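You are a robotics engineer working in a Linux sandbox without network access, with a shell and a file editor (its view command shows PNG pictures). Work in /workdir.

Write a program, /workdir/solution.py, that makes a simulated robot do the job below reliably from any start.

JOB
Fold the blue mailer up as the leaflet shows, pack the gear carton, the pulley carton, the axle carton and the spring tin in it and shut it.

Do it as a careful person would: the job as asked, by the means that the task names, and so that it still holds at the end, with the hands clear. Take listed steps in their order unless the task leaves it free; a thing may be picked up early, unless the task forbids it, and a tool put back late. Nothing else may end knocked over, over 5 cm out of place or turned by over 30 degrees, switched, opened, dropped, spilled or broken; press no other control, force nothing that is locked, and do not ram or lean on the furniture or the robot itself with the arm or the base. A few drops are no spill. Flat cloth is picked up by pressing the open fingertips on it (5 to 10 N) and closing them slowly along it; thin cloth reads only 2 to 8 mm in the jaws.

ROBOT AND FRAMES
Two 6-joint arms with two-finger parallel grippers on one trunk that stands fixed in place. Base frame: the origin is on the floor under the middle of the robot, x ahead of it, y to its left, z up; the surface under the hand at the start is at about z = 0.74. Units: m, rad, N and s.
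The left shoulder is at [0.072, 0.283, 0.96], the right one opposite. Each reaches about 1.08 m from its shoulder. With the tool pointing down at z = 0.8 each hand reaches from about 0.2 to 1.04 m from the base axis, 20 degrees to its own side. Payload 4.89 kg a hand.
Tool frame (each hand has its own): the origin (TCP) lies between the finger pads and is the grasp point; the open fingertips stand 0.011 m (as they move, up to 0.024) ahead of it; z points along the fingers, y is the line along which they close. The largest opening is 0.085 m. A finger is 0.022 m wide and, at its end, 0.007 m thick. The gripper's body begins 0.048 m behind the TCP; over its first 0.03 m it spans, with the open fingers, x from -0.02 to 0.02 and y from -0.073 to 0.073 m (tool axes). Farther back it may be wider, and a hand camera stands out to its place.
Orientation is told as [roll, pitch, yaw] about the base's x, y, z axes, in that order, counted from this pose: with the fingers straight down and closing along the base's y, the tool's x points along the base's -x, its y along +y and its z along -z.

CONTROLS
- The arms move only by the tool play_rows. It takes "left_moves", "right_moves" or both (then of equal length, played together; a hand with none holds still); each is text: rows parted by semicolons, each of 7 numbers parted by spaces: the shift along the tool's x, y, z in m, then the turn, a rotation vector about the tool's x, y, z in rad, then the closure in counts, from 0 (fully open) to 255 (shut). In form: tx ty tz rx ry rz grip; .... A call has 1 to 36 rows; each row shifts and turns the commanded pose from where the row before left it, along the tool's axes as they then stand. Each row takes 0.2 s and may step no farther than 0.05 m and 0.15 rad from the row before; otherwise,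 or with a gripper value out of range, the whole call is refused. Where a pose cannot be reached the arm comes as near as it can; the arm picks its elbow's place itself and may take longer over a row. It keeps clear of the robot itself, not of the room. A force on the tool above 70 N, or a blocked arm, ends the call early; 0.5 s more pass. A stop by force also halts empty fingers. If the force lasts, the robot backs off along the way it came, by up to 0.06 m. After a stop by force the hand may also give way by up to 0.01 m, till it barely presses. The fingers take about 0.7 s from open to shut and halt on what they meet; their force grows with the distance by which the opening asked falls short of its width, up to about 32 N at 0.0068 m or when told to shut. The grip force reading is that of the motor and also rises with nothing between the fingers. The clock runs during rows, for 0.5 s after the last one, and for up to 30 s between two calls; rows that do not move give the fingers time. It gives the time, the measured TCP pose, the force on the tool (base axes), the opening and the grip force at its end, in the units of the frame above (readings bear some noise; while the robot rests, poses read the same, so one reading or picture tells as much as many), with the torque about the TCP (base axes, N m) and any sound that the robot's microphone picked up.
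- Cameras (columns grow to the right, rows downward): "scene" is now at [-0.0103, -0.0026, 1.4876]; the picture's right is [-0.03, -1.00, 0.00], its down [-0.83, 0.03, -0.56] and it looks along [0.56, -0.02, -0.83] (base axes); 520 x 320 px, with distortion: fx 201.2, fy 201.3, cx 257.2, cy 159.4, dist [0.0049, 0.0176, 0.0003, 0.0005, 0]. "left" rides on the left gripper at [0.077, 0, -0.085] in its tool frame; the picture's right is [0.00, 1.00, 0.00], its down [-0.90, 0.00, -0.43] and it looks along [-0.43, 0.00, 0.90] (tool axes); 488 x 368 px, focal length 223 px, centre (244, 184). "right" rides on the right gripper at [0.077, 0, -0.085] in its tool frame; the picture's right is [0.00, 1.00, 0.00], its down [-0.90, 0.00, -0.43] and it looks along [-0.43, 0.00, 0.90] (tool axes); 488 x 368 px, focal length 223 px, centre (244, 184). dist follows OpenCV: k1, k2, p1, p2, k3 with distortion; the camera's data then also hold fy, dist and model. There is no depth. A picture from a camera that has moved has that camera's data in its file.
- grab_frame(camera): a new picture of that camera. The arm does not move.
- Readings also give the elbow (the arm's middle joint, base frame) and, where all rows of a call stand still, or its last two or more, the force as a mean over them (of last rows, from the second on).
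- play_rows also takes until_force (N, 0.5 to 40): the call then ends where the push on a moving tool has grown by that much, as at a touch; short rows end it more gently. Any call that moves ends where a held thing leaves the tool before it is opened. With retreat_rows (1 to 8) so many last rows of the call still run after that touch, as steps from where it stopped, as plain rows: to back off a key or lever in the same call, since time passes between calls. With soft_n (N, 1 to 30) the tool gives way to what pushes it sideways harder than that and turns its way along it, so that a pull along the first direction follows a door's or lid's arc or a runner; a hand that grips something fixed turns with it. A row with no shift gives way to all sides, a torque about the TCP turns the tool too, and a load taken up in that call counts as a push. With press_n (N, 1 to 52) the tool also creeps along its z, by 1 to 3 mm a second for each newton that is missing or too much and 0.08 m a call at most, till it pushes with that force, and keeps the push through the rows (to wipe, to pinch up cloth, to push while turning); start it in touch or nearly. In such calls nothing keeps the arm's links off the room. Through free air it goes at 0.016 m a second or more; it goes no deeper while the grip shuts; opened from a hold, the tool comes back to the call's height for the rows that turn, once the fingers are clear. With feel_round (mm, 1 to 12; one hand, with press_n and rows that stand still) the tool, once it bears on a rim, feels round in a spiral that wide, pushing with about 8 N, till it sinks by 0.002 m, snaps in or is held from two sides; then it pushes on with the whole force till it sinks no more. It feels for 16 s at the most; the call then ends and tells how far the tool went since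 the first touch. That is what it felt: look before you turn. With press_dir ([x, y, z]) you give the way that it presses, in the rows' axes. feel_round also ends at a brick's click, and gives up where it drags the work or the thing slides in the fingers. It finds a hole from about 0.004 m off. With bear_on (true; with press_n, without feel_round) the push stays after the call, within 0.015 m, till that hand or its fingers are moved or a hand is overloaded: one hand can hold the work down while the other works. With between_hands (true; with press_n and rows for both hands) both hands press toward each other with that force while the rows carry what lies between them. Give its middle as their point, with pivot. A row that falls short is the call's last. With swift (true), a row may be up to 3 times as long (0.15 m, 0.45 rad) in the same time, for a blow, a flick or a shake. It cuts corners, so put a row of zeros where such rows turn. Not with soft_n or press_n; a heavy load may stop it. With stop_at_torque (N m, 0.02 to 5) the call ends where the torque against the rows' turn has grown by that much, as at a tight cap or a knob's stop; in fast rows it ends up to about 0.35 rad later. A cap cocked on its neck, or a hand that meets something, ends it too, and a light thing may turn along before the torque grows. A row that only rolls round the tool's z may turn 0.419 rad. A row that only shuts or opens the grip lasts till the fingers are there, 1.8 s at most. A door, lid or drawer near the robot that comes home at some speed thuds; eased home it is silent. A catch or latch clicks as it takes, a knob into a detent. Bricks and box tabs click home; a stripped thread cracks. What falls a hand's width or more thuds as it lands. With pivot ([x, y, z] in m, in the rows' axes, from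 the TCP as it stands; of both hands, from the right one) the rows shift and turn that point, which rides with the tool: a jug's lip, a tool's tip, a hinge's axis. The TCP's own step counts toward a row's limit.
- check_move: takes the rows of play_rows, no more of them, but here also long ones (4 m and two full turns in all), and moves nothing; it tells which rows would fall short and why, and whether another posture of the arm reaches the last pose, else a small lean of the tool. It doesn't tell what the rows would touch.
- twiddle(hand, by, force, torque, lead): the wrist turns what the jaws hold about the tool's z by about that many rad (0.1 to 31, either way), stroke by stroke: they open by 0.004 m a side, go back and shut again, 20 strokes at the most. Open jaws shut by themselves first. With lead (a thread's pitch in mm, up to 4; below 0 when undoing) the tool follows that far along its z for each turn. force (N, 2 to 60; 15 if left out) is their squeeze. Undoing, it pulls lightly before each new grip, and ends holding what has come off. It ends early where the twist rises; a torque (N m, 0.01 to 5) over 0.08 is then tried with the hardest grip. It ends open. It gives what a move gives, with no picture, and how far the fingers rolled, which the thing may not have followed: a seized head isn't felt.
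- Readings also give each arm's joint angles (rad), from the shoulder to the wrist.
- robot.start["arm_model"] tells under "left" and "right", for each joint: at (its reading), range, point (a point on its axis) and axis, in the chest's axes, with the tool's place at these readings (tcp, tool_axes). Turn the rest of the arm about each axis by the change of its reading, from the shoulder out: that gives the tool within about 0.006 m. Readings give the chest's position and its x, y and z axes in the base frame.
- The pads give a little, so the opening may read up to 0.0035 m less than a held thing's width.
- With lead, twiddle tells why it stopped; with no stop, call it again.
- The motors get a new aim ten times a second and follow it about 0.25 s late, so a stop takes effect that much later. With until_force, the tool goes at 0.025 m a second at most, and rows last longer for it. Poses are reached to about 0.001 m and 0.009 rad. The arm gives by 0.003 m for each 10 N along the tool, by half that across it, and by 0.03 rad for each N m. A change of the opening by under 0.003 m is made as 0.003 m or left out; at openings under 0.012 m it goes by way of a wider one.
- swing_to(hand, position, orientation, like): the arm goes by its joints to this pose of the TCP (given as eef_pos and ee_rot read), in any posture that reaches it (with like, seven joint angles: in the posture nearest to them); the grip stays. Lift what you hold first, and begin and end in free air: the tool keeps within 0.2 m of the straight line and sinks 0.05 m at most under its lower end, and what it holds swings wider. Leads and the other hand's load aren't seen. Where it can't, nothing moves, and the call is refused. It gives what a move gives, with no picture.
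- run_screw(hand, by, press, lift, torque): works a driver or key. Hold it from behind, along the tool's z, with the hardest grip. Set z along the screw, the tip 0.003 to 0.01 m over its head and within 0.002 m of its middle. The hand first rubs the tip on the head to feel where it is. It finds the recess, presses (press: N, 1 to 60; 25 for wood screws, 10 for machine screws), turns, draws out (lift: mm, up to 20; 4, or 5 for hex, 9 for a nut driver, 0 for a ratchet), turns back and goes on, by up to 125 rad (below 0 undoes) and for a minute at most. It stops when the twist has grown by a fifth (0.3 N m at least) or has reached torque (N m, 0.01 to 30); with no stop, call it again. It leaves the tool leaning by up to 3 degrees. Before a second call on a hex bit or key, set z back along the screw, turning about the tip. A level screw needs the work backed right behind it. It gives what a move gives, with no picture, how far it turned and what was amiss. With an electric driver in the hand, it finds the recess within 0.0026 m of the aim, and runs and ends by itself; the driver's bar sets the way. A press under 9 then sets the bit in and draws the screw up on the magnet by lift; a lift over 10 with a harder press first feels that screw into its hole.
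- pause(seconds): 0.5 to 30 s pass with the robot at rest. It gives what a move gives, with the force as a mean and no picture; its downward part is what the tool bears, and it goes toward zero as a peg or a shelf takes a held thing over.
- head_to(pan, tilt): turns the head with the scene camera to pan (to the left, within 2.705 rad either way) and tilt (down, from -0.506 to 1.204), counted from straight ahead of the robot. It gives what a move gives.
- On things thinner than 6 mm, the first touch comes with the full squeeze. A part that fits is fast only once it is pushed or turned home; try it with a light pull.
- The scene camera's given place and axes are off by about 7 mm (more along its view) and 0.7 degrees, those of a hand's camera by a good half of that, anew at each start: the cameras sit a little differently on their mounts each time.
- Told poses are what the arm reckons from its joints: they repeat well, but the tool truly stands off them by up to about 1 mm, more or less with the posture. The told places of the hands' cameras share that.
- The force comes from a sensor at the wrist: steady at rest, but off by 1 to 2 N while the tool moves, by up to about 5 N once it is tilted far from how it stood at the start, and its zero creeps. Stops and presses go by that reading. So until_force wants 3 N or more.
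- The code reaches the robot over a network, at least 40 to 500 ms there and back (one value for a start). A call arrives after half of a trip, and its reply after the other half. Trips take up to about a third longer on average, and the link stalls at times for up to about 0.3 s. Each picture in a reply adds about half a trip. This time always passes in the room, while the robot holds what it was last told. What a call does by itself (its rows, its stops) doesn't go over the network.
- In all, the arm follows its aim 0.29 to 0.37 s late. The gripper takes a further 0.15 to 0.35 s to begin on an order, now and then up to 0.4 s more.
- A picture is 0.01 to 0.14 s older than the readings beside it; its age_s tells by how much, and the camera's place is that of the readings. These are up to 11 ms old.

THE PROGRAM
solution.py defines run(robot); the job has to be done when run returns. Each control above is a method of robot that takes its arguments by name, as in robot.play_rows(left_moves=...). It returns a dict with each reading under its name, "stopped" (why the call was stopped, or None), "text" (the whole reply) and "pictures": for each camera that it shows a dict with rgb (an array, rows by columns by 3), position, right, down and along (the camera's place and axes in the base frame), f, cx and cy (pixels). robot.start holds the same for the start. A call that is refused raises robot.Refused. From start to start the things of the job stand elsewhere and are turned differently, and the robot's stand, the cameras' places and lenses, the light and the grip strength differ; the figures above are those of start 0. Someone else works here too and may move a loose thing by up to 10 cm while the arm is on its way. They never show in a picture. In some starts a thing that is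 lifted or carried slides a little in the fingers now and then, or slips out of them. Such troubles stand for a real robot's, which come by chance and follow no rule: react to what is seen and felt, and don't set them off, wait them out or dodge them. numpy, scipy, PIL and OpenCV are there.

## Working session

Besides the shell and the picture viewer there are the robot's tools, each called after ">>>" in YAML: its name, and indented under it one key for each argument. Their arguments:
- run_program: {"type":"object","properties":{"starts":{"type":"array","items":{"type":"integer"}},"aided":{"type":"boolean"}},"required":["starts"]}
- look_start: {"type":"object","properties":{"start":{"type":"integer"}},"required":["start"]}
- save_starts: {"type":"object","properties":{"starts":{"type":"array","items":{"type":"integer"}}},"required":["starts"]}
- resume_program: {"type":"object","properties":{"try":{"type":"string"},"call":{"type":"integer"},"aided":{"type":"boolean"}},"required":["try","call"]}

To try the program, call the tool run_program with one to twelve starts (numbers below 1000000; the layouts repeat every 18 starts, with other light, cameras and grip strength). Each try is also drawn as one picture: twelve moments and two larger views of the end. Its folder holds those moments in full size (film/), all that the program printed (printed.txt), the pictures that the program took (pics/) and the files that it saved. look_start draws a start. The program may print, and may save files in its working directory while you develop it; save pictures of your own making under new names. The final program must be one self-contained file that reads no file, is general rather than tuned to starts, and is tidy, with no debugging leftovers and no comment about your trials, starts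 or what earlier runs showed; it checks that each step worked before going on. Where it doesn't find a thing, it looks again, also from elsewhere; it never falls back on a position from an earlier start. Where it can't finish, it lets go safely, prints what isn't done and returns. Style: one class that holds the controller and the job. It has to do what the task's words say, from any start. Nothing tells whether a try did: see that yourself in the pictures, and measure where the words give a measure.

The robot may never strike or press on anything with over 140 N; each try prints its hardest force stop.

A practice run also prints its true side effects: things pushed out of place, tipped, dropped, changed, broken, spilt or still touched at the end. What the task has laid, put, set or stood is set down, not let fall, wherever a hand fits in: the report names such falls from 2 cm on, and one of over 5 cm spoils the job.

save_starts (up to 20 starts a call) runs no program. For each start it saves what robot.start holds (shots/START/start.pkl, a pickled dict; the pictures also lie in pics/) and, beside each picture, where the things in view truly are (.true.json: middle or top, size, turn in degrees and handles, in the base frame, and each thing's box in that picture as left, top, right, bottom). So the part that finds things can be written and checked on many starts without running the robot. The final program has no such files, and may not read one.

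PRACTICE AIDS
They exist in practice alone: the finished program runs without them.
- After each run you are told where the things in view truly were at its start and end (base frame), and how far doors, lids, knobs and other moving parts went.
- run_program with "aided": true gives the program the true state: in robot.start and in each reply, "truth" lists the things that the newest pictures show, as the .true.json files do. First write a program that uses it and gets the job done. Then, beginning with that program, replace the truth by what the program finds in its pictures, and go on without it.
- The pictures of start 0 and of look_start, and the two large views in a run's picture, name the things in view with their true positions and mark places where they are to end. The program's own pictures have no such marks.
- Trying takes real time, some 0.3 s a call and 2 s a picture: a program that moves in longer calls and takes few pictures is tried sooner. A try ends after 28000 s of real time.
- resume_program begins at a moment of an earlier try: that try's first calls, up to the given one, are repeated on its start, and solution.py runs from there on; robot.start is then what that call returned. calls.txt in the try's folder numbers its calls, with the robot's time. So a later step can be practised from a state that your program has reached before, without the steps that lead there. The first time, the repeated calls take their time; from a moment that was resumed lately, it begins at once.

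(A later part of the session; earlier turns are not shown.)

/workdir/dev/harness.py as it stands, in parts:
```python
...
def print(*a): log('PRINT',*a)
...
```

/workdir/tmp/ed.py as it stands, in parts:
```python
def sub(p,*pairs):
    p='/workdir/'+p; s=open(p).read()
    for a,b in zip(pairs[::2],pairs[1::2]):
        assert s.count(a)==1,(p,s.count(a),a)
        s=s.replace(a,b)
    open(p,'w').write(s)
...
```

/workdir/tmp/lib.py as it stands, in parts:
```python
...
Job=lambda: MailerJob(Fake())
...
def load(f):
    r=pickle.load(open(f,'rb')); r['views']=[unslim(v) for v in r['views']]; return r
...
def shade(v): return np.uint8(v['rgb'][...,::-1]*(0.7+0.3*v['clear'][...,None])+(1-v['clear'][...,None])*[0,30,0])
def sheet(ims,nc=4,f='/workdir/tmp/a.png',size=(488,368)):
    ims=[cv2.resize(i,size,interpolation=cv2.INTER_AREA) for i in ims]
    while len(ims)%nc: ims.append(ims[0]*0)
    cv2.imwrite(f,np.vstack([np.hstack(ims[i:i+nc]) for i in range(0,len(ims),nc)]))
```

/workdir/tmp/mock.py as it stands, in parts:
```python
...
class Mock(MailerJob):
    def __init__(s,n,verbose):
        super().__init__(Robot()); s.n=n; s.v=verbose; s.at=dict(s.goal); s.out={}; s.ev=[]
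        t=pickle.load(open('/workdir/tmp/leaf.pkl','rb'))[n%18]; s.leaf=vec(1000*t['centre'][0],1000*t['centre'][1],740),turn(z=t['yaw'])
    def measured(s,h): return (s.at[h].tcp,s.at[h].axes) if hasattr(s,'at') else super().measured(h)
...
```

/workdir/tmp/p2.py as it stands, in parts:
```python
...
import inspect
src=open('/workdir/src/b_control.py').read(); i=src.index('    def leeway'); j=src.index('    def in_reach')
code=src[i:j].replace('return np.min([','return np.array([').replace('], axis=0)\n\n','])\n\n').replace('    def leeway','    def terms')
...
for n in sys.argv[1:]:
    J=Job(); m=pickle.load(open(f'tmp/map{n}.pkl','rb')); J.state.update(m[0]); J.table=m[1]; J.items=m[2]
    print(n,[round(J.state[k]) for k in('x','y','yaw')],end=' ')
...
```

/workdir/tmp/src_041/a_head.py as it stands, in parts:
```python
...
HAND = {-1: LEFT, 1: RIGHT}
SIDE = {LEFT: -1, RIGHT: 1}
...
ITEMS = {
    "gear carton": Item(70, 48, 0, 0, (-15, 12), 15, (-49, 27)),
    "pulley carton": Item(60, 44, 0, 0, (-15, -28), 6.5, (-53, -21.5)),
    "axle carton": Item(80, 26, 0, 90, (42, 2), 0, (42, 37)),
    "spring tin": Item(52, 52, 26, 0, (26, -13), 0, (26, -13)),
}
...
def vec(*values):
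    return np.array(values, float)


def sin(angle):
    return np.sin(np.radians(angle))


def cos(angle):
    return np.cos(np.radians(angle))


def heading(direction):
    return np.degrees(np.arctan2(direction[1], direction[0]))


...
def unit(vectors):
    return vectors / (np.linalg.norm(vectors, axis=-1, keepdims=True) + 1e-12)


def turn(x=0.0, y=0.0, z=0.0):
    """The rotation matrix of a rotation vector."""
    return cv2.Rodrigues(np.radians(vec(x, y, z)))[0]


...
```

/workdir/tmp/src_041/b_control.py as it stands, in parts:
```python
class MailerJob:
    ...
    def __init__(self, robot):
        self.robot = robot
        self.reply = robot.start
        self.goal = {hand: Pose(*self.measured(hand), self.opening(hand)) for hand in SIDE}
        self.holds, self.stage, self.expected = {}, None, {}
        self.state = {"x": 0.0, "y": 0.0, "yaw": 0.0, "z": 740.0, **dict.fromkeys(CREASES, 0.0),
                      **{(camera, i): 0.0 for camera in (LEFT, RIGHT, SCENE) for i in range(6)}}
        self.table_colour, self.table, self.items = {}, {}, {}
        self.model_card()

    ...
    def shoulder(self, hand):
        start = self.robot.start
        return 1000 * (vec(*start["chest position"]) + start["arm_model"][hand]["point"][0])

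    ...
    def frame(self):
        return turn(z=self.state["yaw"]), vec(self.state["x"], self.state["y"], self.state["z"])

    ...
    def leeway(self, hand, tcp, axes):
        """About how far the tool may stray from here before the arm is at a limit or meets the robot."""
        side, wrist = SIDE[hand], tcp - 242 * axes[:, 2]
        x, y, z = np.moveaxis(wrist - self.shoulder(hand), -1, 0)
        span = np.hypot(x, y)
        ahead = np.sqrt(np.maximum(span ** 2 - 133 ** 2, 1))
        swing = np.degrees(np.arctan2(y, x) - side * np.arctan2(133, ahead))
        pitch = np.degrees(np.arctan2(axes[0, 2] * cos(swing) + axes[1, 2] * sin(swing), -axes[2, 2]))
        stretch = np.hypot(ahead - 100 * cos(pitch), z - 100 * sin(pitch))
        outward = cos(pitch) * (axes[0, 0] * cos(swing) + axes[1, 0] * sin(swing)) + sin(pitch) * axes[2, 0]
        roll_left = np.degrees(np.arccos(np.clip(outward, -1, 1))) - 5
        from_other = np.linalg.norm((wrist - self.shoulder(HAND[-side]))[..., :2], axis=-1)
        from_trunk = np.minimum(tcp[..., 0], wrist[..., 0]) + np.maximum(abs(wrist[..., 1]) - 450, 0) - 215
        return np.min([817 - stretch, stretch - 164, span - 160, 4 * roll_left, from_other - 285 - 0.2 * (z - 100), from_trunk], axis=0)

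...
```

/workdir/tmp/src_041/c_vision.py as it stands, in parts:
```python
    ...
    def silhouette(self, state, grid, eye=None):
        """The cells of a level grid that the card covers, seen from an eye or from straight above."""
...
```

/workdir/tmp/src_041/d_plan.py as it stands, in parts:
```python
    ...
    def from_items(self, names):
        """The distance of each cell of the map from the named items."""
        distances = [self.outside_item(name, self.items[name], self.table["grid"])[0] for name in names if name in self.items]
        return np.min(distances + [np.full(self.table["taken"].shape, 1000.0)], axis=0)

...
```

>>> run_program:
  starts: [0,2]

```text
start 0: the program ran to its end; ended at 953 s after 2204 calls; force stops 0; side effects: none; picture: runs/042_start0/film.png
truly, at the start (base frame, m): blue mailer middle [0.59, -0.084, 0.741], turned -81.0 degrees; gear carton middle [0.363, 0.074, 0.749], turned 155.0 degrees; blue mailer inside top [0.594, -0.083, 0.743], turned -81.0 degrees; pulley carton middle [0.485, 0.201, 0.749], turned -52.0 degrees; axle carton middle [0.432, 0.139, 0.748], turned -80.0 degrees; spring tin middle [0.498, 0.297, 0.749], turned -98.0 degrees; blue mailer right wall top middle [0.619, -0.256, 0.741], turned to 0.0 degrees (shut 90.0, open 0.0); blue mailer right outer wall middle [0.613, -0.222, 0.741], turned to 0.0 degrees (shut 90.0, open 0.0); blue mailer right inner wall middle [0.625, -0.29, 0.741], turned to 0.0 degrees (shut 90.0, open 0.0); blue mailer right back ear middle [0.702, -0.199, 0.741], turned to 0.0 degrees (shut 90.0, open 0.0); blue mailer right front ear middle [0.521, -0.229, 0.741], turned to -0.0 degrees (shut 90.0, open 0.0); red magnet middle [0.784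, -0.367, 0.759], turned -45.0 degrees; blue mailer right lid wing middle [0.793, -0.172, 0.741], turned to 0.0 degrees (shut 90.0, open 0.0); blue mailer back wall middle [0.682, -0.068, 0.741], turned to -0.0 degrees (shut 90.0, open 0.0); blue mailer left inner wall middle [0.556, 0.123, 0.741], turned to 0.0 degrees (shut 90.0, open 0.0); blue mailer front wall middle [0.499, -0.099, 0.741], turned to 0.0 degrees (shut 90.0, open 0.0)
truly, at the end (base frame, m): blue mailer middle [0.59, -0.084, 0.741], turned -81.0 degrees; gear carton middle [0.363, 0.074, 0.749], turned 155.0 degrees; blue mailer inside top [0.594, -0.083, 0.743], turned -81.0 degrees; pulley carton middle [0.485, 0.201, 0.749], turned -52.0 degrees; axle carton middle [0.432, 0.139, 0.748], turned -80.0 degrees; spring tin middle [0.498, 0.297, 0.749], turned -98.0 degrees; blue mailer left inner wall middle [0.556, 0.123, 0.741], turned to 0.0 degrees (shut 90.0, open 0.0); blue mailer left wall top middle [0.562, 0.089, 0.741], turned to 0.0 degrees (shut 90.0, open 0.0); blue mailer left outer wall middle [0.567, 0.055, 0.741], turned to 0.0 degrees (shut 90.0, open 0.0); blue mailer left front ear middle [0.478, 0.032, 0.741], turned to -0.0 degrees (shut 90.0, open 0.0); door lever middle [0.573, 0.731, 1.021], turned to -0.0 degrees (shut 0.0, open 40.0); leaflet middle [0.847, 0.252, 0.873], turned -39.0 degrees; blue mailer left back ear middle [0.659, 0.062, 0.741], turned to 0.0 degrees (shut 90.0, open 0.0)
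truly, parts that move: blue mailer right wall top turns from 90 (shut) to 0 (open) degrees: 0 at the start, 0 to 0 on the way, 0 at the end; blue mailer right outer wall turns from 90 (shut) to 0 (open) degrees: 0 at the start, 0 to 0 on the way, 0 at the end; blue mailer right inner wall turns from 90 (shut) to 0 (open) degrees: 0 at the start, 0 to 0 on the way, 0 at the end; blue mailer right back ear turns from 90 (shut) to 0 (open) degrees: 0 at the start, 0 to 0 on the way, 0 at the end; blue mailer right front ear turns from 90 (shut) to 0 (open) degrees: -0 at the start, -0 to -0 on the way, -0 at the end; blue mailer right lid wing turns from 90 (shut) to 0 (open) degrees: 0 at the start, 0 to 0 on the way, 0 at the end; blue mailer back wall turns from 90 (shut) to 0 (open) degrees: -0 at the start, -0 to -0 on the way, -0 at the end; blue mailer left inner wall turns from 90 (shut) to 0 (open) degrees: 0 at the start, 0 to 0 on the way, 0 at the end
right hand would fall short: row 27, 28, 29, 30, 31, 32, 33, 34, 35 (row 27: joint 3 at its end (1 is at the shoulder); short by 0.005 m and 0.0 rad; no clear posture reaches the last pose from here)
every row is in reach
right hand would fall short: row 21, 22, 23, 24, 25, 26, 27, 28, 29, 30, 31, 32, 33, 34, 35 (row 21: the arm would meet the robot's body; short by 0.013 m and 0.0 rad; no clear posture reaches the last pose from here)
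left hand would fall short: row 32, 33, 34, 35 (row 32: joint 3 at its end (1 is at the shoulder); short by 0.008 m and 0.0 rad; no clear posture reaches the last pose from here; it does with the tool turned by [-0.314, -0.401, -0.122] rad about the base axes)
every row is in reach
every row is in reach

start 2: the program ran to its end; ended at 437 s after 2204 calls; force stops 0; side effects: none; picture: runs/042_start2/film.png
truly, at the start (base frame, m): blue mailer middle [0.393, -0.17, 0.741], turned -87.0 degrees; gear carton middle [0.542, 0.069, 0.749], turned 152.0 degrees; blue mailer inside top [0.397, -0.17, 0.743], turned -87.0 degrees; pulley carton middle [0.713, 0.126, 0.749], turned -66.0 degrees; axle carton middle [0.697, 0.02, 0.748], turned 145.0 degrees; spring tin middle [0.618, 0.179, 0.749], turned -125.0 degrees; blue mailer right lid wing middle [0.584, -0.28, 0.741], turned to 0.0 degrees (shut 90.0, open 0.0); blue mailer right back ear middle [0.492, -0.298, 0.741], turned to 0.0 degrees (shut 90.0, open 0.0); blue mailer lid middle [0.577, -0.16, 0.741], turned to -0.0 degrees (shut 90.0, open 0.0); blue mailer tuck flap middle [0.665, -0.156, 0.741], turned to -0.0 degrees (shut 90.0, open 0.0); blue mailer back wall middle [0.486, -0.165, 0.741], turned to -0.0 degrees (shut 90.0, open 0.0); steel yoke ring middle [0.5, -0.525, 0.756], turned 90.0 degrees; blue mailer right wall top middle [0.402, -0.345, 0.741], turned to 0.0 degrees (shut 90.0, open 0.0); blue mailer right outer wall middle [0.4, -0.31, 0.741], turned to 0.0 degrees (shut 90.0, open 0.0); blue mailer right inner wall middle [0.404, -0.379, 0.741], turned to 0.0 degrees (shut 90.0, open 0.0); brown bearing bridge middle [0.62, -0.565, 0.744], turned -90.0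 degrees
truly, at the end (base frame, m): blue mailer middle [0.393, -0.17, 0.741], turned -87.0 degrees; gear carton middle [0.542, 0.069, 0.749], turned 152.0 degrees; blue mailer inside top [0.397, -0.17, 0.743], turned -87.0 degrees; pulley carton middle [0.713, 0.126, 0.749], turned -66.0 degrees; axle carton middle [0.697, 0.02, 0.748], turned 145.0 degrees; spring tin middle [0.618, 0.179, 0.749], turned -125.0 degrees; blue magnet middle [0.395, -0.589, 0.759], turned -90.0 degrees; red magnet middle [0.395, -0.514, 0.759], turned -90.0 degrees; steel yoke ring middle [0.5, -0.525, 0.756], turned 90.0 degrees; motor foot middle [0.5, -0.69, 0.786], turned -90.0 degrees; blue mailer right inner wall middle [0.404, -0.379, 0.741], turned to 0.0 degrees (shut 90.0, open 0.0); blue mailer right wall top middle [0.402, -0.345, 0.741], turned to 0.0 degrees (shut 90.0, open 0.0); brown bearing bridge middle [0.62, -0.565, 0.744], turned -90.0 degrees; blue mailer right outer wall middle [0.4, -0.31, 0.741], turned to 0.0 degrees (shut 90.0, open 0.0); copper armature middle [0.635, -0.756, 0.798], turned 90.0 degrees; blue mailer right front ear middle [0.308, -0.307, 0.741], turned to -0.0 degrees (shut 90.0, open 0.0)
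truly, parts that move: blue mailer right lid wing turns from 90 (shut) to 0 (open) degrees: 0 at the start, 0 to 0 on the way, 0 at the end; blue mailer right back ear turns from 90 (shut) to 0 (open) degrees: 0 at the start, 0 to 0 on the way, 0 at the end; blue mailer lid turns from 90 (shut) to 0 (open) degrees: -0 at the start, -0 to -0 on the way, -0 at the end; blue mailer tuck flap turns from 90 (shut) to 0 (open) degrees: -0 at the start, -0 to -0 on the way, -0 at the end; blue mailer back wall turns from 90 (shut) to 0 (open) degrees: -0 at the start, -0 to -0 on the way, -0 at the end; blue mailer right wall top turns from 90 (shut) to 0 (open) degrees: 0 at the start, 0 to 0 on the way, 0 at the end; blue mailer right outer wall turns from 90 (shut) to 0 (open) degrees: 0 at the start, 0 to 0 on the way, 0 at the end; blue mailer right inner wall turns from 90 (shut) to 0 (open) degrees: 0 at the start, 0 to 0 on the way, 0 at the end
right hand would fall short: row 33, 34, 35 (row 33: joint 3 at its end (1 is at the shoulder); short by 0.016 m and 0.0 rad; no clear posture reaches the last pose from here)
right hand would fall short: row 18, 19, 20, 21, 22, 23, 24, 25, 26, 27, 28, 29, 30, 31, 32, 33, 34, 35 (row 18: the arm would meet the robot's body; short by 0.006 m and 0.0 rad; no clear posture reaches the last pose from here)
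right hand would fall short: row 33, 34, 35 (row 33: the arm can't take that pose from this posture; short by 0.003 m and 0.0 rad; no clear posture reaches the last pose from here; it does with the tool turned by [-0.227, -0.14, -0.052] rad about the base axes)
left hand would fall short: row 29, 30, 31, 32, 33, 34, 35 (row 29: joint 3 at its end (1 is at the shoulder); short by 0.004 m and 0.0 rad; no clear posture reaches the last pose from here)
left hand would fall short: row 18, 19, 20, 21, 22, 23, 24, 25, 26, 27, 28, 29, 30, 31, 32, 33, 34, 35 (row 18: the arm would meet the robot's body; short by 0.004 m and 0.0 rad; no clear posture reaches the last pose from here)
every row is in reach
```

```bash
cd /workdir
cat > tmp/pr.py <<'E'
exec(open('/workdir/tmp/lib.py').read())
import collections
J=Job(); D=[]
def feats(hand,tcp,axes):
    side,wrist=SIDE[hand],tcp-242*axes[:,2]; x,y,z=wrist-J.shoulder(hand); span=np.hypot(x,y); ahead=np.sqrt(max(span**2-133**2,1))
    swing=np.degrees(np.arctan2(y,x)-side*np.arctan2(133,ahead)); pitch=np.degrees(np.arctan2(axes[0,2]*cos(swing)+axes[1,2]*sin(swing),-axes[2,2]))
    stretch=np.hypot(ahead-100*cos(pitch),z-100*sin(pitch)); outward=cos(pitch)*(axes[0,0]*cos(swing)+axes[1,0]*sin(swing))+sin(pitch)*axes[2,0]
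    sidew=np.degrees(np.arcsin(-axes[0,2]*sin(swing)+axes[1,2]*cos(swing)))*side
    return dict(lw=J.leeway(hand,tcp,axes),span=span,ahead=ahead,swing=swing*side,pitch=pitch,sidew=sidew,stretch=stretch,z=z,out=outward,tx=tcp[0],ty=tcp[1]*side,tz=tcp[2],wx=wrist[0],wy=wrist[1]*side,oth=np.linalg.norm((wrist-J.shoulder(HAND[-side]))[:2]))
for f in glob.glob('/workdir/runs/042*/probe.pkl'):
    for hand,nl,tcps,axes,t in pickle.load(open(f,'rb')):
        m=re.search(r'\(row (\d+): ([^;]*);',t)
        if t.startswith('REF'): continue
        if not m: D.append((hand,tcps,axes,33,'ok')); continue
        i=int(m[1])-nl
        D.append((hand,tcps,axes,i,m[2]))
if __name__=='__main__':
    print(collections.Counter((d[4],d[3]>0) for d in D))
    for why in set(d[4] for d in D)-{'ok'}:
        F=[feats(h,t[i],a) for h,t,a,i,w in D if w==why and i>0]
        if not F: continue
        lw=np.array([f['lw'] for f in F]); print(why,len(F),np.percentile(lw,[0,10,50,90,97,100]).round())
        for f in sorted(F,key=lambda f:-f['lw'])[:22]:
            if f['lw']>8: print('    ',' '.join('%s=%.*f'%(k,2 if k=='out' else 0,v) for k,v in f.items()))
E
python3 tmp/pr.py
```

```text
Counter({("the arm would meet the robot's body", True): 1930, ('ok', True): 1606, ('joint 3 at its end (1 is at the shoulder)', True): 736, ('the arm would meet the other arm', True): 81, ('joint 6 at its end (1 is at the shoulder)', True): 35, ("the arm can't take that pose from this posture", True): 12})
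the arm can't take that pose from this posture 12 [-117. -111.  -88.  -63.  -62.  -62.]
the arm would meet the robot's body 1930 [-311.  -79.  -23.   18.   37.   62.]
     lw=62 span=230 ahead=188 swing=-30 pitch=-20 sidew=26 stretch=227 z=172 out=-0.92 tx=277 ty=-266 tz=929 wx=289 wy=-397 oth=848
     lw=61 span=221 ahead=177 swing=-63 pitch=-48 sidew=14 stretch=355 z=262 out=0.92 tx=233 ty=-335 tz=1067 wx=258 wy=-519 oth=959
     lw=61 span=225 ahead=182 swing=-51 pitch=-24 sidew=9 stretch=316 z=262 out=-0.48 tx=246 ty=-381 tz=1003 wx=277 wy=-480 oth=926
     lw=55 span=215 ahead=169 swing=-54 pitch=-25 sidew=13 stretch=323 z=270 out=0.19 tx=254 ty=-365 tz=1017 wx=267 wy=-479 oth=923
     lw=51 span=211 ahead=163 swing=-41 pitch=3 sidew=34 stretch=262 z=260 out=-0.88 tx=369 ty=-333 tz=1020 wx=270 wy=-428 oth=874
     lw=49 span=209 ahead=162 swing=-40 pitch=-3 sidew=23 stretch=271 z=259 out=-0.20 tx=322 ty=-346 tz=996 wx=269 wy=-424 oth=869
     lw=48 span=208 ahead=160 swing=-45 pitch=-10 sidew=12 stretch=266 z=242 out=-0.74 tx=276 ty=-376 tz=969 wx=267 wy=-441 oth=885
     lw=48 span=208 ahead=160 swing=-45 pitch=1 sidew=12 stretch=265 z=260 out=0.50 tx=308 ty=-406 tz=984 wx=267 wy=-439 oth=883
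     lw=48 span=208 ahead=160 swing=-42 pitch=6 sidew=20 stretch=291 z=294 out=-0.31 tx=340 ty=-385 tz=1028 wx=268 wy=-430 oth=875
     lw=48 span=208 ahead=159 swing=-45 pitch=13 sidew=8 stretch=304 z=320 out=-0.43 tx=326 ty=-454 tz=1046 wx=267 wy=-440 oth=884
     lw=48 span=208 ahead=159 swing=-40 pitch=-8 sidew=25 stretch=236 z=214 out=-0.13 tx=310 ty=-323 tz=957 wx=267 wy=-422 oth=867
     lw=48 span=208 ahead=159 swing=-44 pitch=14 sidew=1 stretch=243 z=258 out=0.80 tx=312 ty=-468 tz=983 wx=267 wy=-434 oth=879
     lw=47 span=207 ahead=159 swing=-41 pitch=7 sidew=3 stretch=261 z=266 out=0.56 tx=297 ty=-435 tz=986 wx=267 wy=-425 oth=870
     lw=47 span=207 ahead=158 swing=-43 pitch=7 sidew=20 stretch=221 z=224 out=-0.03 tx=343 ty=-389 tz=959 wx=266 wy=-431 oth=876
     lw=46 span=207 ahead=158 swing=-39 pitch=1 sidew=-4 stretch=299 z=295 out=0.44 tx=261 ty=-431 tz=1014 wx=267 wy=-416 oth=861
     lw=45 span=205 ahead=156 swing=-50 pitch=6 sidew=-0 stretch=265 z=268 out=-1.00 tx=277 ty=-472 tz=987 wx=262 wy=-454 oth=897
     lw=45 span=205 ahead=156 swing=-46 pitch=-1 sidew=7 stretch=250 z=242 out=0.19 tx=281 ty=-416 tz=962 wx=264 wy=-440 oth=884
     lw=45 span=259 ahead=223 swing=-37 pitch=-35 sidew=19 stretch=231 z=125 out=-0.29 tx=260 ty=-307 tz=899 wx=318 wy=-450 oth=907
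     lw=45 span=205 ahead=156 swing=-42 pitch=-5 sidew=22 stretch=282 z=268 out=0.55 tx=312 ty=-346 tz=1004 wx=265 wy=-426 oth=870
     lw=44 span=204 ahead=155 swing=-45 pitch=1 sidew=13 stretch=222 z=216 out=0.36 tx=304 ty=-398 tz=940 wx=264 wy=-435 oth=880
     lw=44 span=204 ahead=155 swing=-58 pitch=-21 sidew=15 stretch=300 z=258 out=-0.67 tx=263 ty=-379 tz=999 wx=255 wy=-481 oth=922
     lw=44 span=204 ahead=154 swing=-39 pitch=4 sidew=23 stretch=266 z=267 out=-0.81 tx=334 ty=-349 tz=1005 wx=263 wy=-413 oth=858
the arm would meet the other arm 81 [-263. -145.  -79.  -32.  -17.   -3.]
joint 3 at its end (1 is at the shoulder) 736 [-23. -17. -11.  -6.  -4.  -3.]
joint 6 at its end (1 is at the shoulder) 35 [-120.  -85.  -16.   -9.   -8.   -7.]
```

```bash
cd /workdir; cat > tmp/pr2.py <<'E'
exec(open('/workdir/tmp/pr.py').read().split("if __name__")[0])
def more(h,t,a):
    f=feats(h,t,a); s=f['stretch']; p=f['pitch']
    el=np.degrees(np.arctan2(f['z']-100*sin(p),f['ahead']-100*cos(p))+np.arccos(np.clip((425**2+s*s-392**2)/(850*s),-1,1)))
    sw=f['swing']; ea=425*cos(el)
    f.update(el=el,ex=60+ea*cos(sw)-138*sin(sw),ey=-420+ea*sin(sw)+138*cos(sw),ez=425*sin(el))
    return f
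B=[more(h,t[i],a) for h,t,a,i,w in D if 'body' in w and i>0]
OK=[more(h,t[j],a) for h,t,a,i,w in D if i>0 for j in range(max(0,min(i,33)-6),min(i,33))]
im=np.full((900,1800,3),255,np.uint8)
def plot(k,X,Y,x0,y0,sc,sel):
    for S,c in((OK,(200,200,200)),(B,(0,0,255))):
        for f in S:
            if sel(f): cv2.circle(im,(int(k%3*600+(f[X]-x0)*sc),int(k//3*450+450-(f[Y]-y0)*sc)),1 if S is OK else 2,c,-1)
    cv2.putText(im,f'{X} from {x0} / {Y} from {y0} sc {sc}',(k%3*600+5,k//3*450+15),0,.5,(0,0,0))
sel=lambda f:f['lw']>0
plot(0,'ex','ey',-300,-450,1,sel); plot(1,'wx','wy',100,-600,.7,sel); plot(2,'ahead','z',0,0,1,sel)
plot(3,'el','swing',60,-90,3,sel); plot(4,'tx','ty',100,-600,.7,sel); plot(5,'stretch','pitch',130,-70,3,sel)
cv2.imwrite('/workdir/tmp/a.png',im)
E
python3 tmp/pr2.py
```

```text
(no output)
```

View /workdir/tmp/a.png

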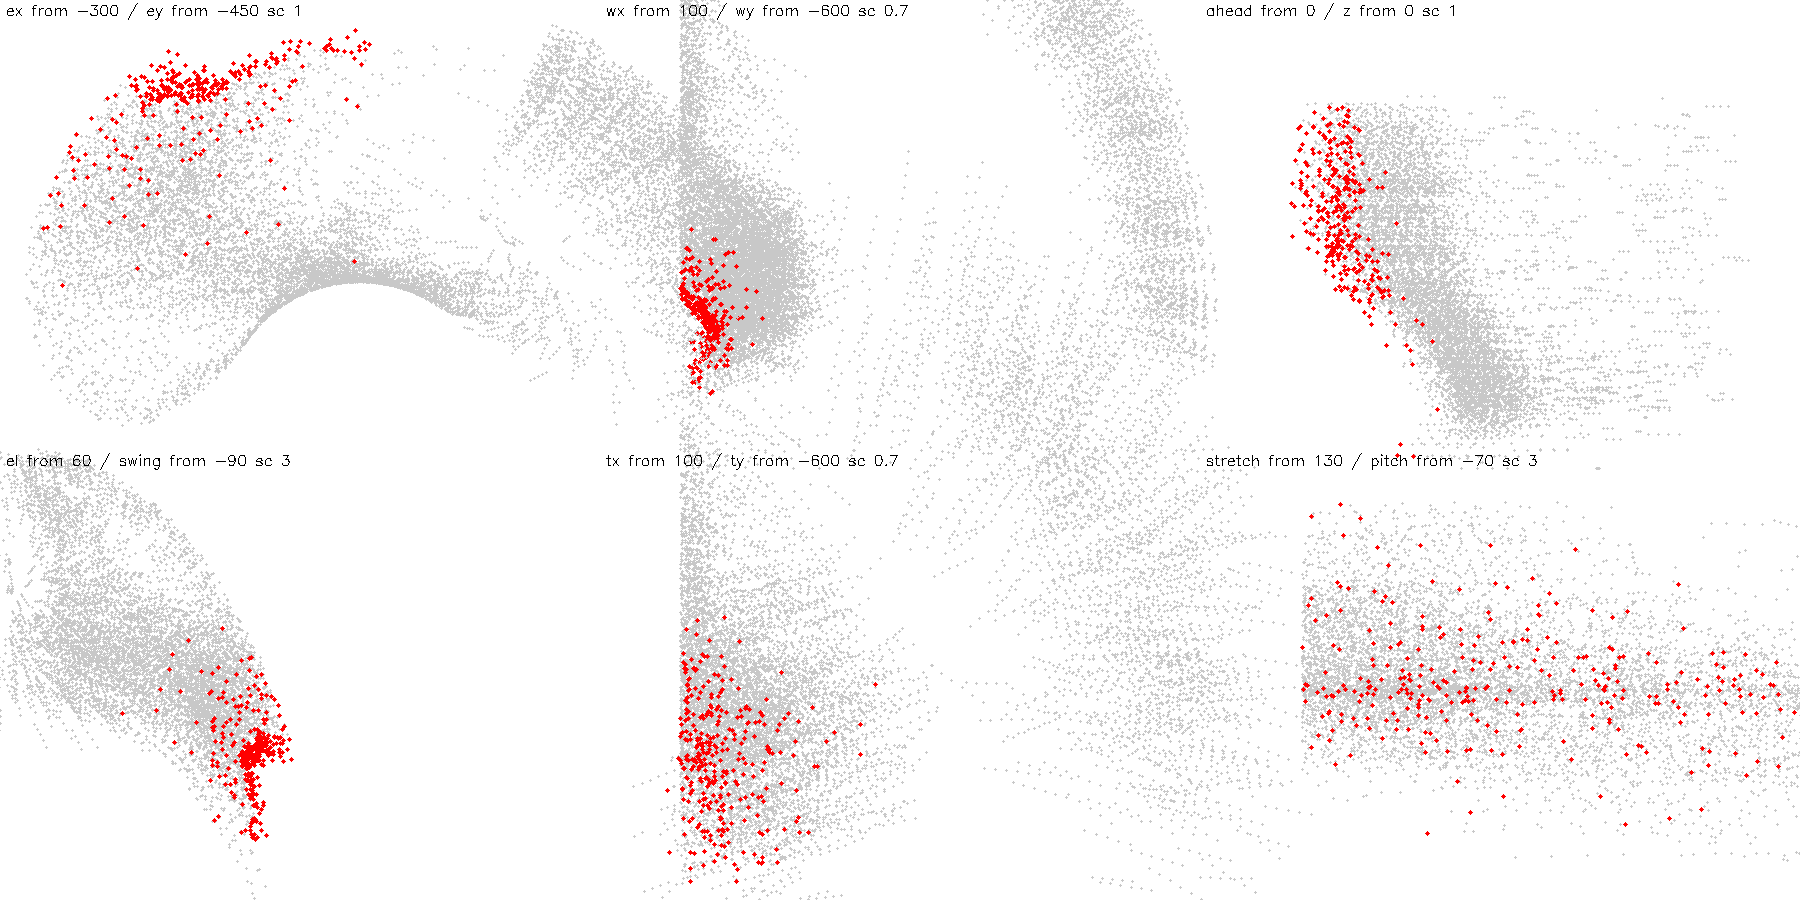

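```bash
cd /workdir; python3 - <<'E'
exec(open('tmp/ed.py').read())
sub('src/b_control.py','stretch - 164, span - 160,','stretch - 164, span - 208,')
E
python3 tmp/pr.py | cut -c1-150 | head -16; cat tmp/ed.py; cat tmp/v6.py
```

```text
Counter({("the arm would meet the robot's body", True): 1930, ('ok', True): 1606, ('joint 3 at its end (1 is at the shoulder)', True): 736, ('the arm 
the arm can't take that pose from this posture 12 [-117. -111.  -88.  -78.  -76.  -76.]
the arm would meet the robot's body 1930 [-311.  -79.  -27.  -11.    1.   45.]
     lw=45 span=259 ahead=223 swing=-37 pitch=-35 sidew=19 stretch=231 z=125 out=-0.29 tx=260 ty=-307 tz=899 wx=318 wy=-450 oth=907
     lw=41 span=272 ahead=238 swing=-28 pitch=-48 sidew=32 stretch=206 z=41 out=-0.68 tx=256 ty=-229 tz=863 wx=332 wy=-413 oth=876
     lw=32 span=254 ahead=216 swing=-20 pitch=-21 sidew=12 stretch=205 z=129 out=-1.00 tx=247 ty=-295 tz=868 wx=309 wy=-371 oth=829
     lw=22 span=244 ahead=204 swing=-31 pitch=-14 sidew=-7 stretch=207 z=152 out=-0.93 tx=237 ty=-403 tz=879 wx=303 wy=-410 oth=865
     lw=22 span=230 ahead=188 swing=-50 pitch=-14 sidew=-8 stretch=205 z=160 out=-0.35 tx=219 ty=-457 tz=887 wx=283 wy=-479 oth=926
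     lw=22 span=230 ahead=188 swing=-30 pitch=-20 sidew=26 stretch=227 z=172 out=-0.92 tx=277 ty=-266 tz=929 wx=289 wy=-397 oth=848
     lw=21 span=231 ahead=189 swing=-21 pitch=-20 sidew=17 stretch=212 z=155 out=-1.00 tx=236 ty=-269 tz=898 wx=285 wy=-365 oth=816
     lw=20 span=228 ahead=186 swing=-49 pitch=-32 sidew=6 stretch=344 z=277 out=-0.95 tx=219 ty=-361 tz=1032 wx=282 wy=-472 oth=920
     lw=20 span=228 ahead=185 swing=-41 pitch=-17 sidew=7 stretch=209 z=159 out=-0.03 tx=252 ty=-375 tz=889 wx=287 wy=-442 oth=891
     lw=19 span=252 ahead=214 swing=-8 pitch=57 sidew=13 stretch=183 z=-6 out=-0.83 tx=494 ty=-293 tz=826 wx=290 wy=-318 oth=773
     lw=18 span=226 ahead=183 swing=-34 pitch=-18 sidew=18 stretch=204 z=153 out=0.64 tx=269 ty=-309 tz=895 wx=286 wy=-411 oth=861
     lw=18 span=226 ahead=183 swing=-45 pitch=-13 sidew=10 stretch=196 z=153 out=-0.56 tx=275 ty=-387 tz=881 wx=283 wy=-456 oth=904
     lw=17 span=225 ahead=182 swing=-51 pitch=-24 sidew=9 stretch=316 z=262 out=-0.48 tx=246 ty=-381 tz=1003 wx=277 wy=-480 oth=926
def sub(p,*pairs):
    p='/workdir/'+p; s=open(p).read()
    for a,b in zip(pairs[::2],pairs[1::2]):
        assert s.count(a)==1,(p,s.count(a),a)
        s=s.replace(a,b)
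    open(p,'w').write(s)
def between(p,start,end,new):
    p='/workdir/'+p; s=open(p).read(); assert s.count(start)==1,(start,s.count(start)); i=s.index(start); j=s.index(end,i) if end else len(s)
    open(p,'w').write(s[:i]+new+s[j:])
exec(open('/workdir/tmp/i6.py').read().split("if __name__")[0])
want=[int(a) for a in sys.argv[1:]]; ims=[]
for s,J,vs in sets():
    if s not in want: continue
    want.remove(s); J.items={}; J.map_table(vs); J.find_items(vs); g=J.table['grid']; G=J.level_grid(g[150,150],520,2,740); acc=np.zeros((*G.shape[:2],3)); tot=np.zeros(G.shape[:2])
    for v in vs:
        rgb,cl=J.from_above(v,v['rgb'],G); w=cl*((G-v['position'])[...,2]/((G-v['position'])**2).sum(-1))**6*1e16; acc+=rgb*w[...,None]; tot+=w
    im=np.uint8(acc/(tot[...,None]+1e-12))[...,::-1].copy()
    for m,c in ((J.map_value(J.table['taken'],G),(0,0,255)),(J.map_value(J.table['from tall'],G)==0,(255,0,255)),(J.map_value(J.table['from edge'],G)==0,(0,255,255))): im[m&~ndimage.binary_erosion(m)]=c
    ims.append(np.ascontiguousarray(im.transpose(1,0,2)[::-1,::-1]))
    if not want: break
sheet(ims,3,size=(521,521))
```

```bash
cd /workdir; python3 - <<'E'
exec(open('tmp/ed.py').read())
sub('src/b_control.py','stretch - 164, span - 208, 4 * roll_left, from_other - 285 - 0.2 * (z - 100), from_trunk], axis=0)',
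 '''stretch - 164, span - 208 + 1.2 * np.minimum(pitch, 0), 4 * roll_left,
                       from_other - 285 - 0.2 * (z - 100), from_trunk], axis=0)''')
exec(open('tmp/lib.py').read())
L=pickle.load(open('tmp/leaf.pkl','rb'))
for n,s in((34,70),(35,71)):
    c=pickle.load(open(f'runs/041_start{s}/ck01.pkl','rb')); pickle.dump((c['state'],c['table'],c['items'],c['table_colour']),open(f'tmp/map{n}.pkl','wb'))
ims=[]
for n in range(18,36):
    st,T,items,_=pickle.load(open(f'tmp/map{n}.pkl','rb')); J=Job(); J.state=st; J.table=T; J.items=items; g=T['grid']
    im=np.zeros((*g.shape[:2],3),np.uint8); im[T['from edge']>0]=(150,190,200); im[T['taken']]=(0,0,200); im[T['from tall']==0]=(200,0,200); im[J.silhouette(st,g)]=(200,90,30); im[J.from_items(ITEMS)<0]=(0,160,0)
    tall=g[T['from tall']==0]; l=L.get(n%18)
    if len(tall):
        near=tall[np.linalg.norm(tall-J.frame[1],axis=-1).argmin()]; d=unit(near-J.frame[1]); im[((g-near)@d>60)&(T['from tall']>0)]//=2
        print(n%18,'dist %.0f heading %.0f'%(np.linalg.norm(near-J.frame[1]),heading(d)),'yaw+90 %.0f'%(st['yaw']+90),l and (l['yaw']+90,((1000*vec(*l['centre'])-J.frame[1])@turn(z=l['yaw'])).round()[:2]))
    im=np.ascontiguousarray(im.transpose(1,0,2)[::-1,::-1]); cv2.putText(im,str(n%18),(5,20),0,.6,(255,255,255)); ims.append(im)
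sheet(ims,6,size=(301,301))
E
```

```text
0 dist 326 heading 49 yaw+90 9 (51.0, array([-12., 422.]))
1 dist 320 heading 3 yaw+90 -8 (2.0, array([-87., 417.]))
2 dist 415 heading 0 yaw+90 3 (0.0, array([-15., 506.]))
3 dist 286 heading 74 yaw+90 113 (45.0, array([-22., 348.]))
4 dist 320 heading 0 yaw+90 27 (-1.0, array([-51., 414.]))
5 dist 318 heading 45 yaw+90 37 (44.0, array([  7., 412.]))
6 dist 343 heading 44 yaw+90 52 (45.0, array([-23., 437.]))
7 dist 315 heading 0 yaw+90 4 (0.0, array([  8., 408.]))
8 dist 310 heading 0 yaw+90 -23 (0.0, array([ 45., 401.]))
10 dist 329 heading 44 yaw+90 38 (45.0, array([  1., 424.]))
11 dist 378 heading 64 yaw+90 50 (46.0, array([-21., 455.]))
13 dist 270 heading -3 yaw+90 146 (-3.0, array([-40., 367.]))
14 dist 330 heading 2 yaw+90 9 (3.0, array([-26., 427.]))
15 dist 300 heading 0 yaw+90 -29 (1.0, array([ -2., 398.]))
16 dist 332 heading 45 yaw+90 41 None
17 dist 327 heading 51 yaw+90 40 (49.0, array([-118.,  423.]))
```

View /workdir/tmp/a.png

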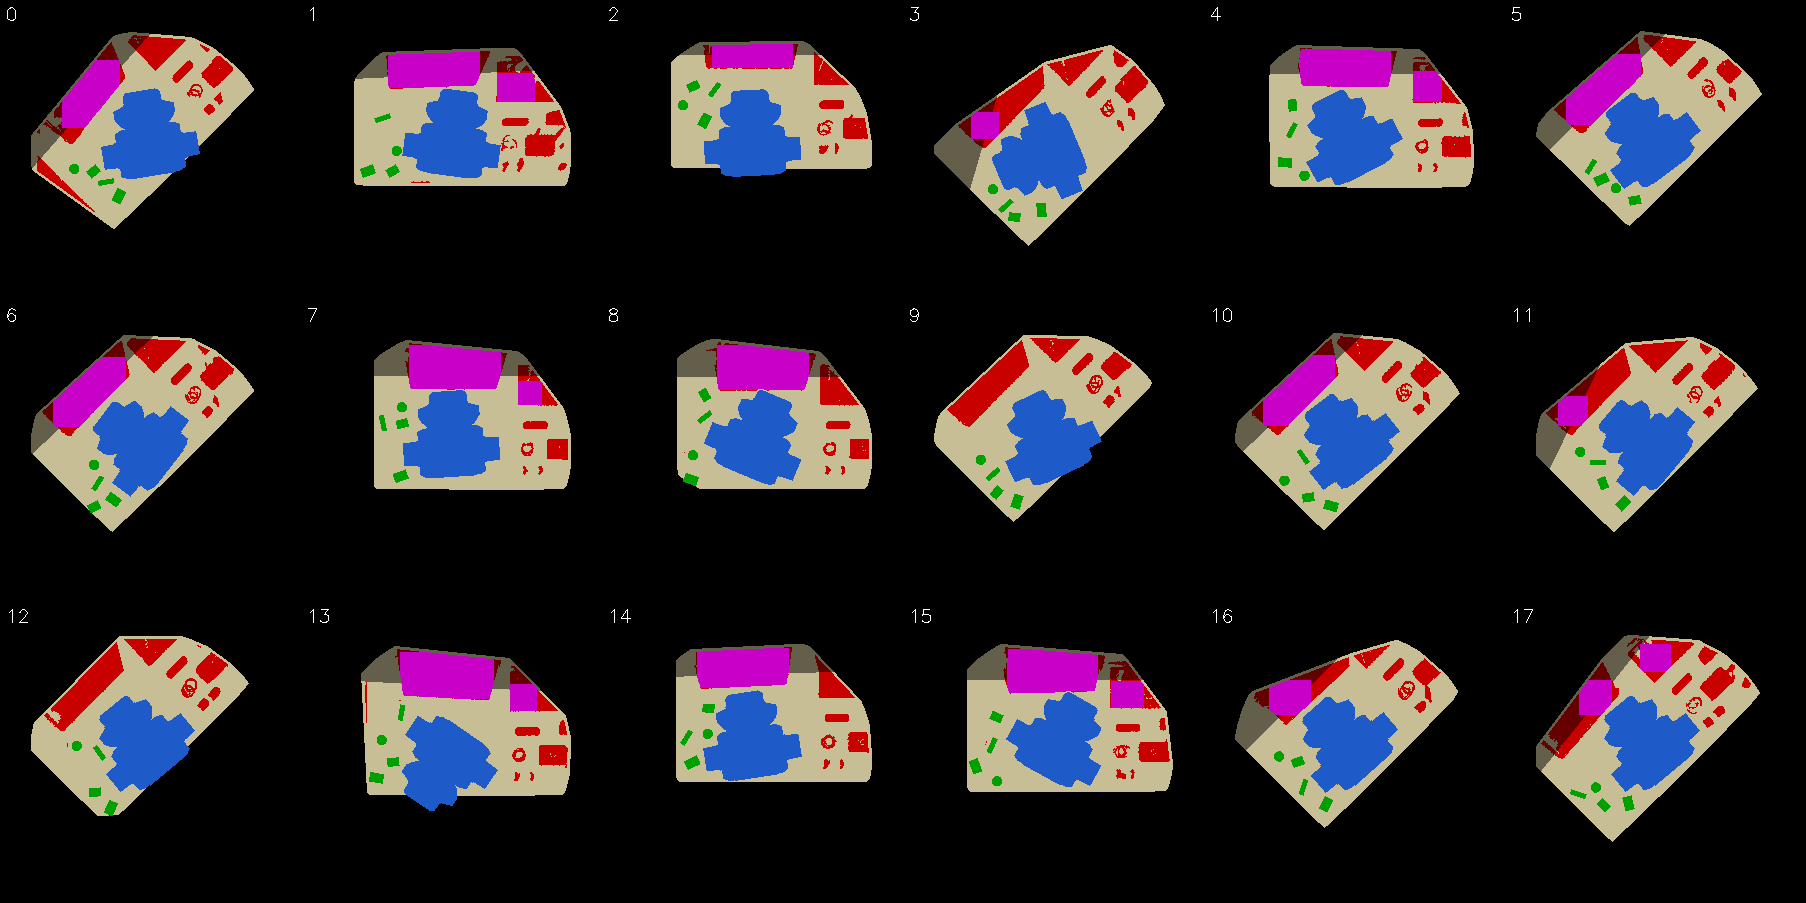

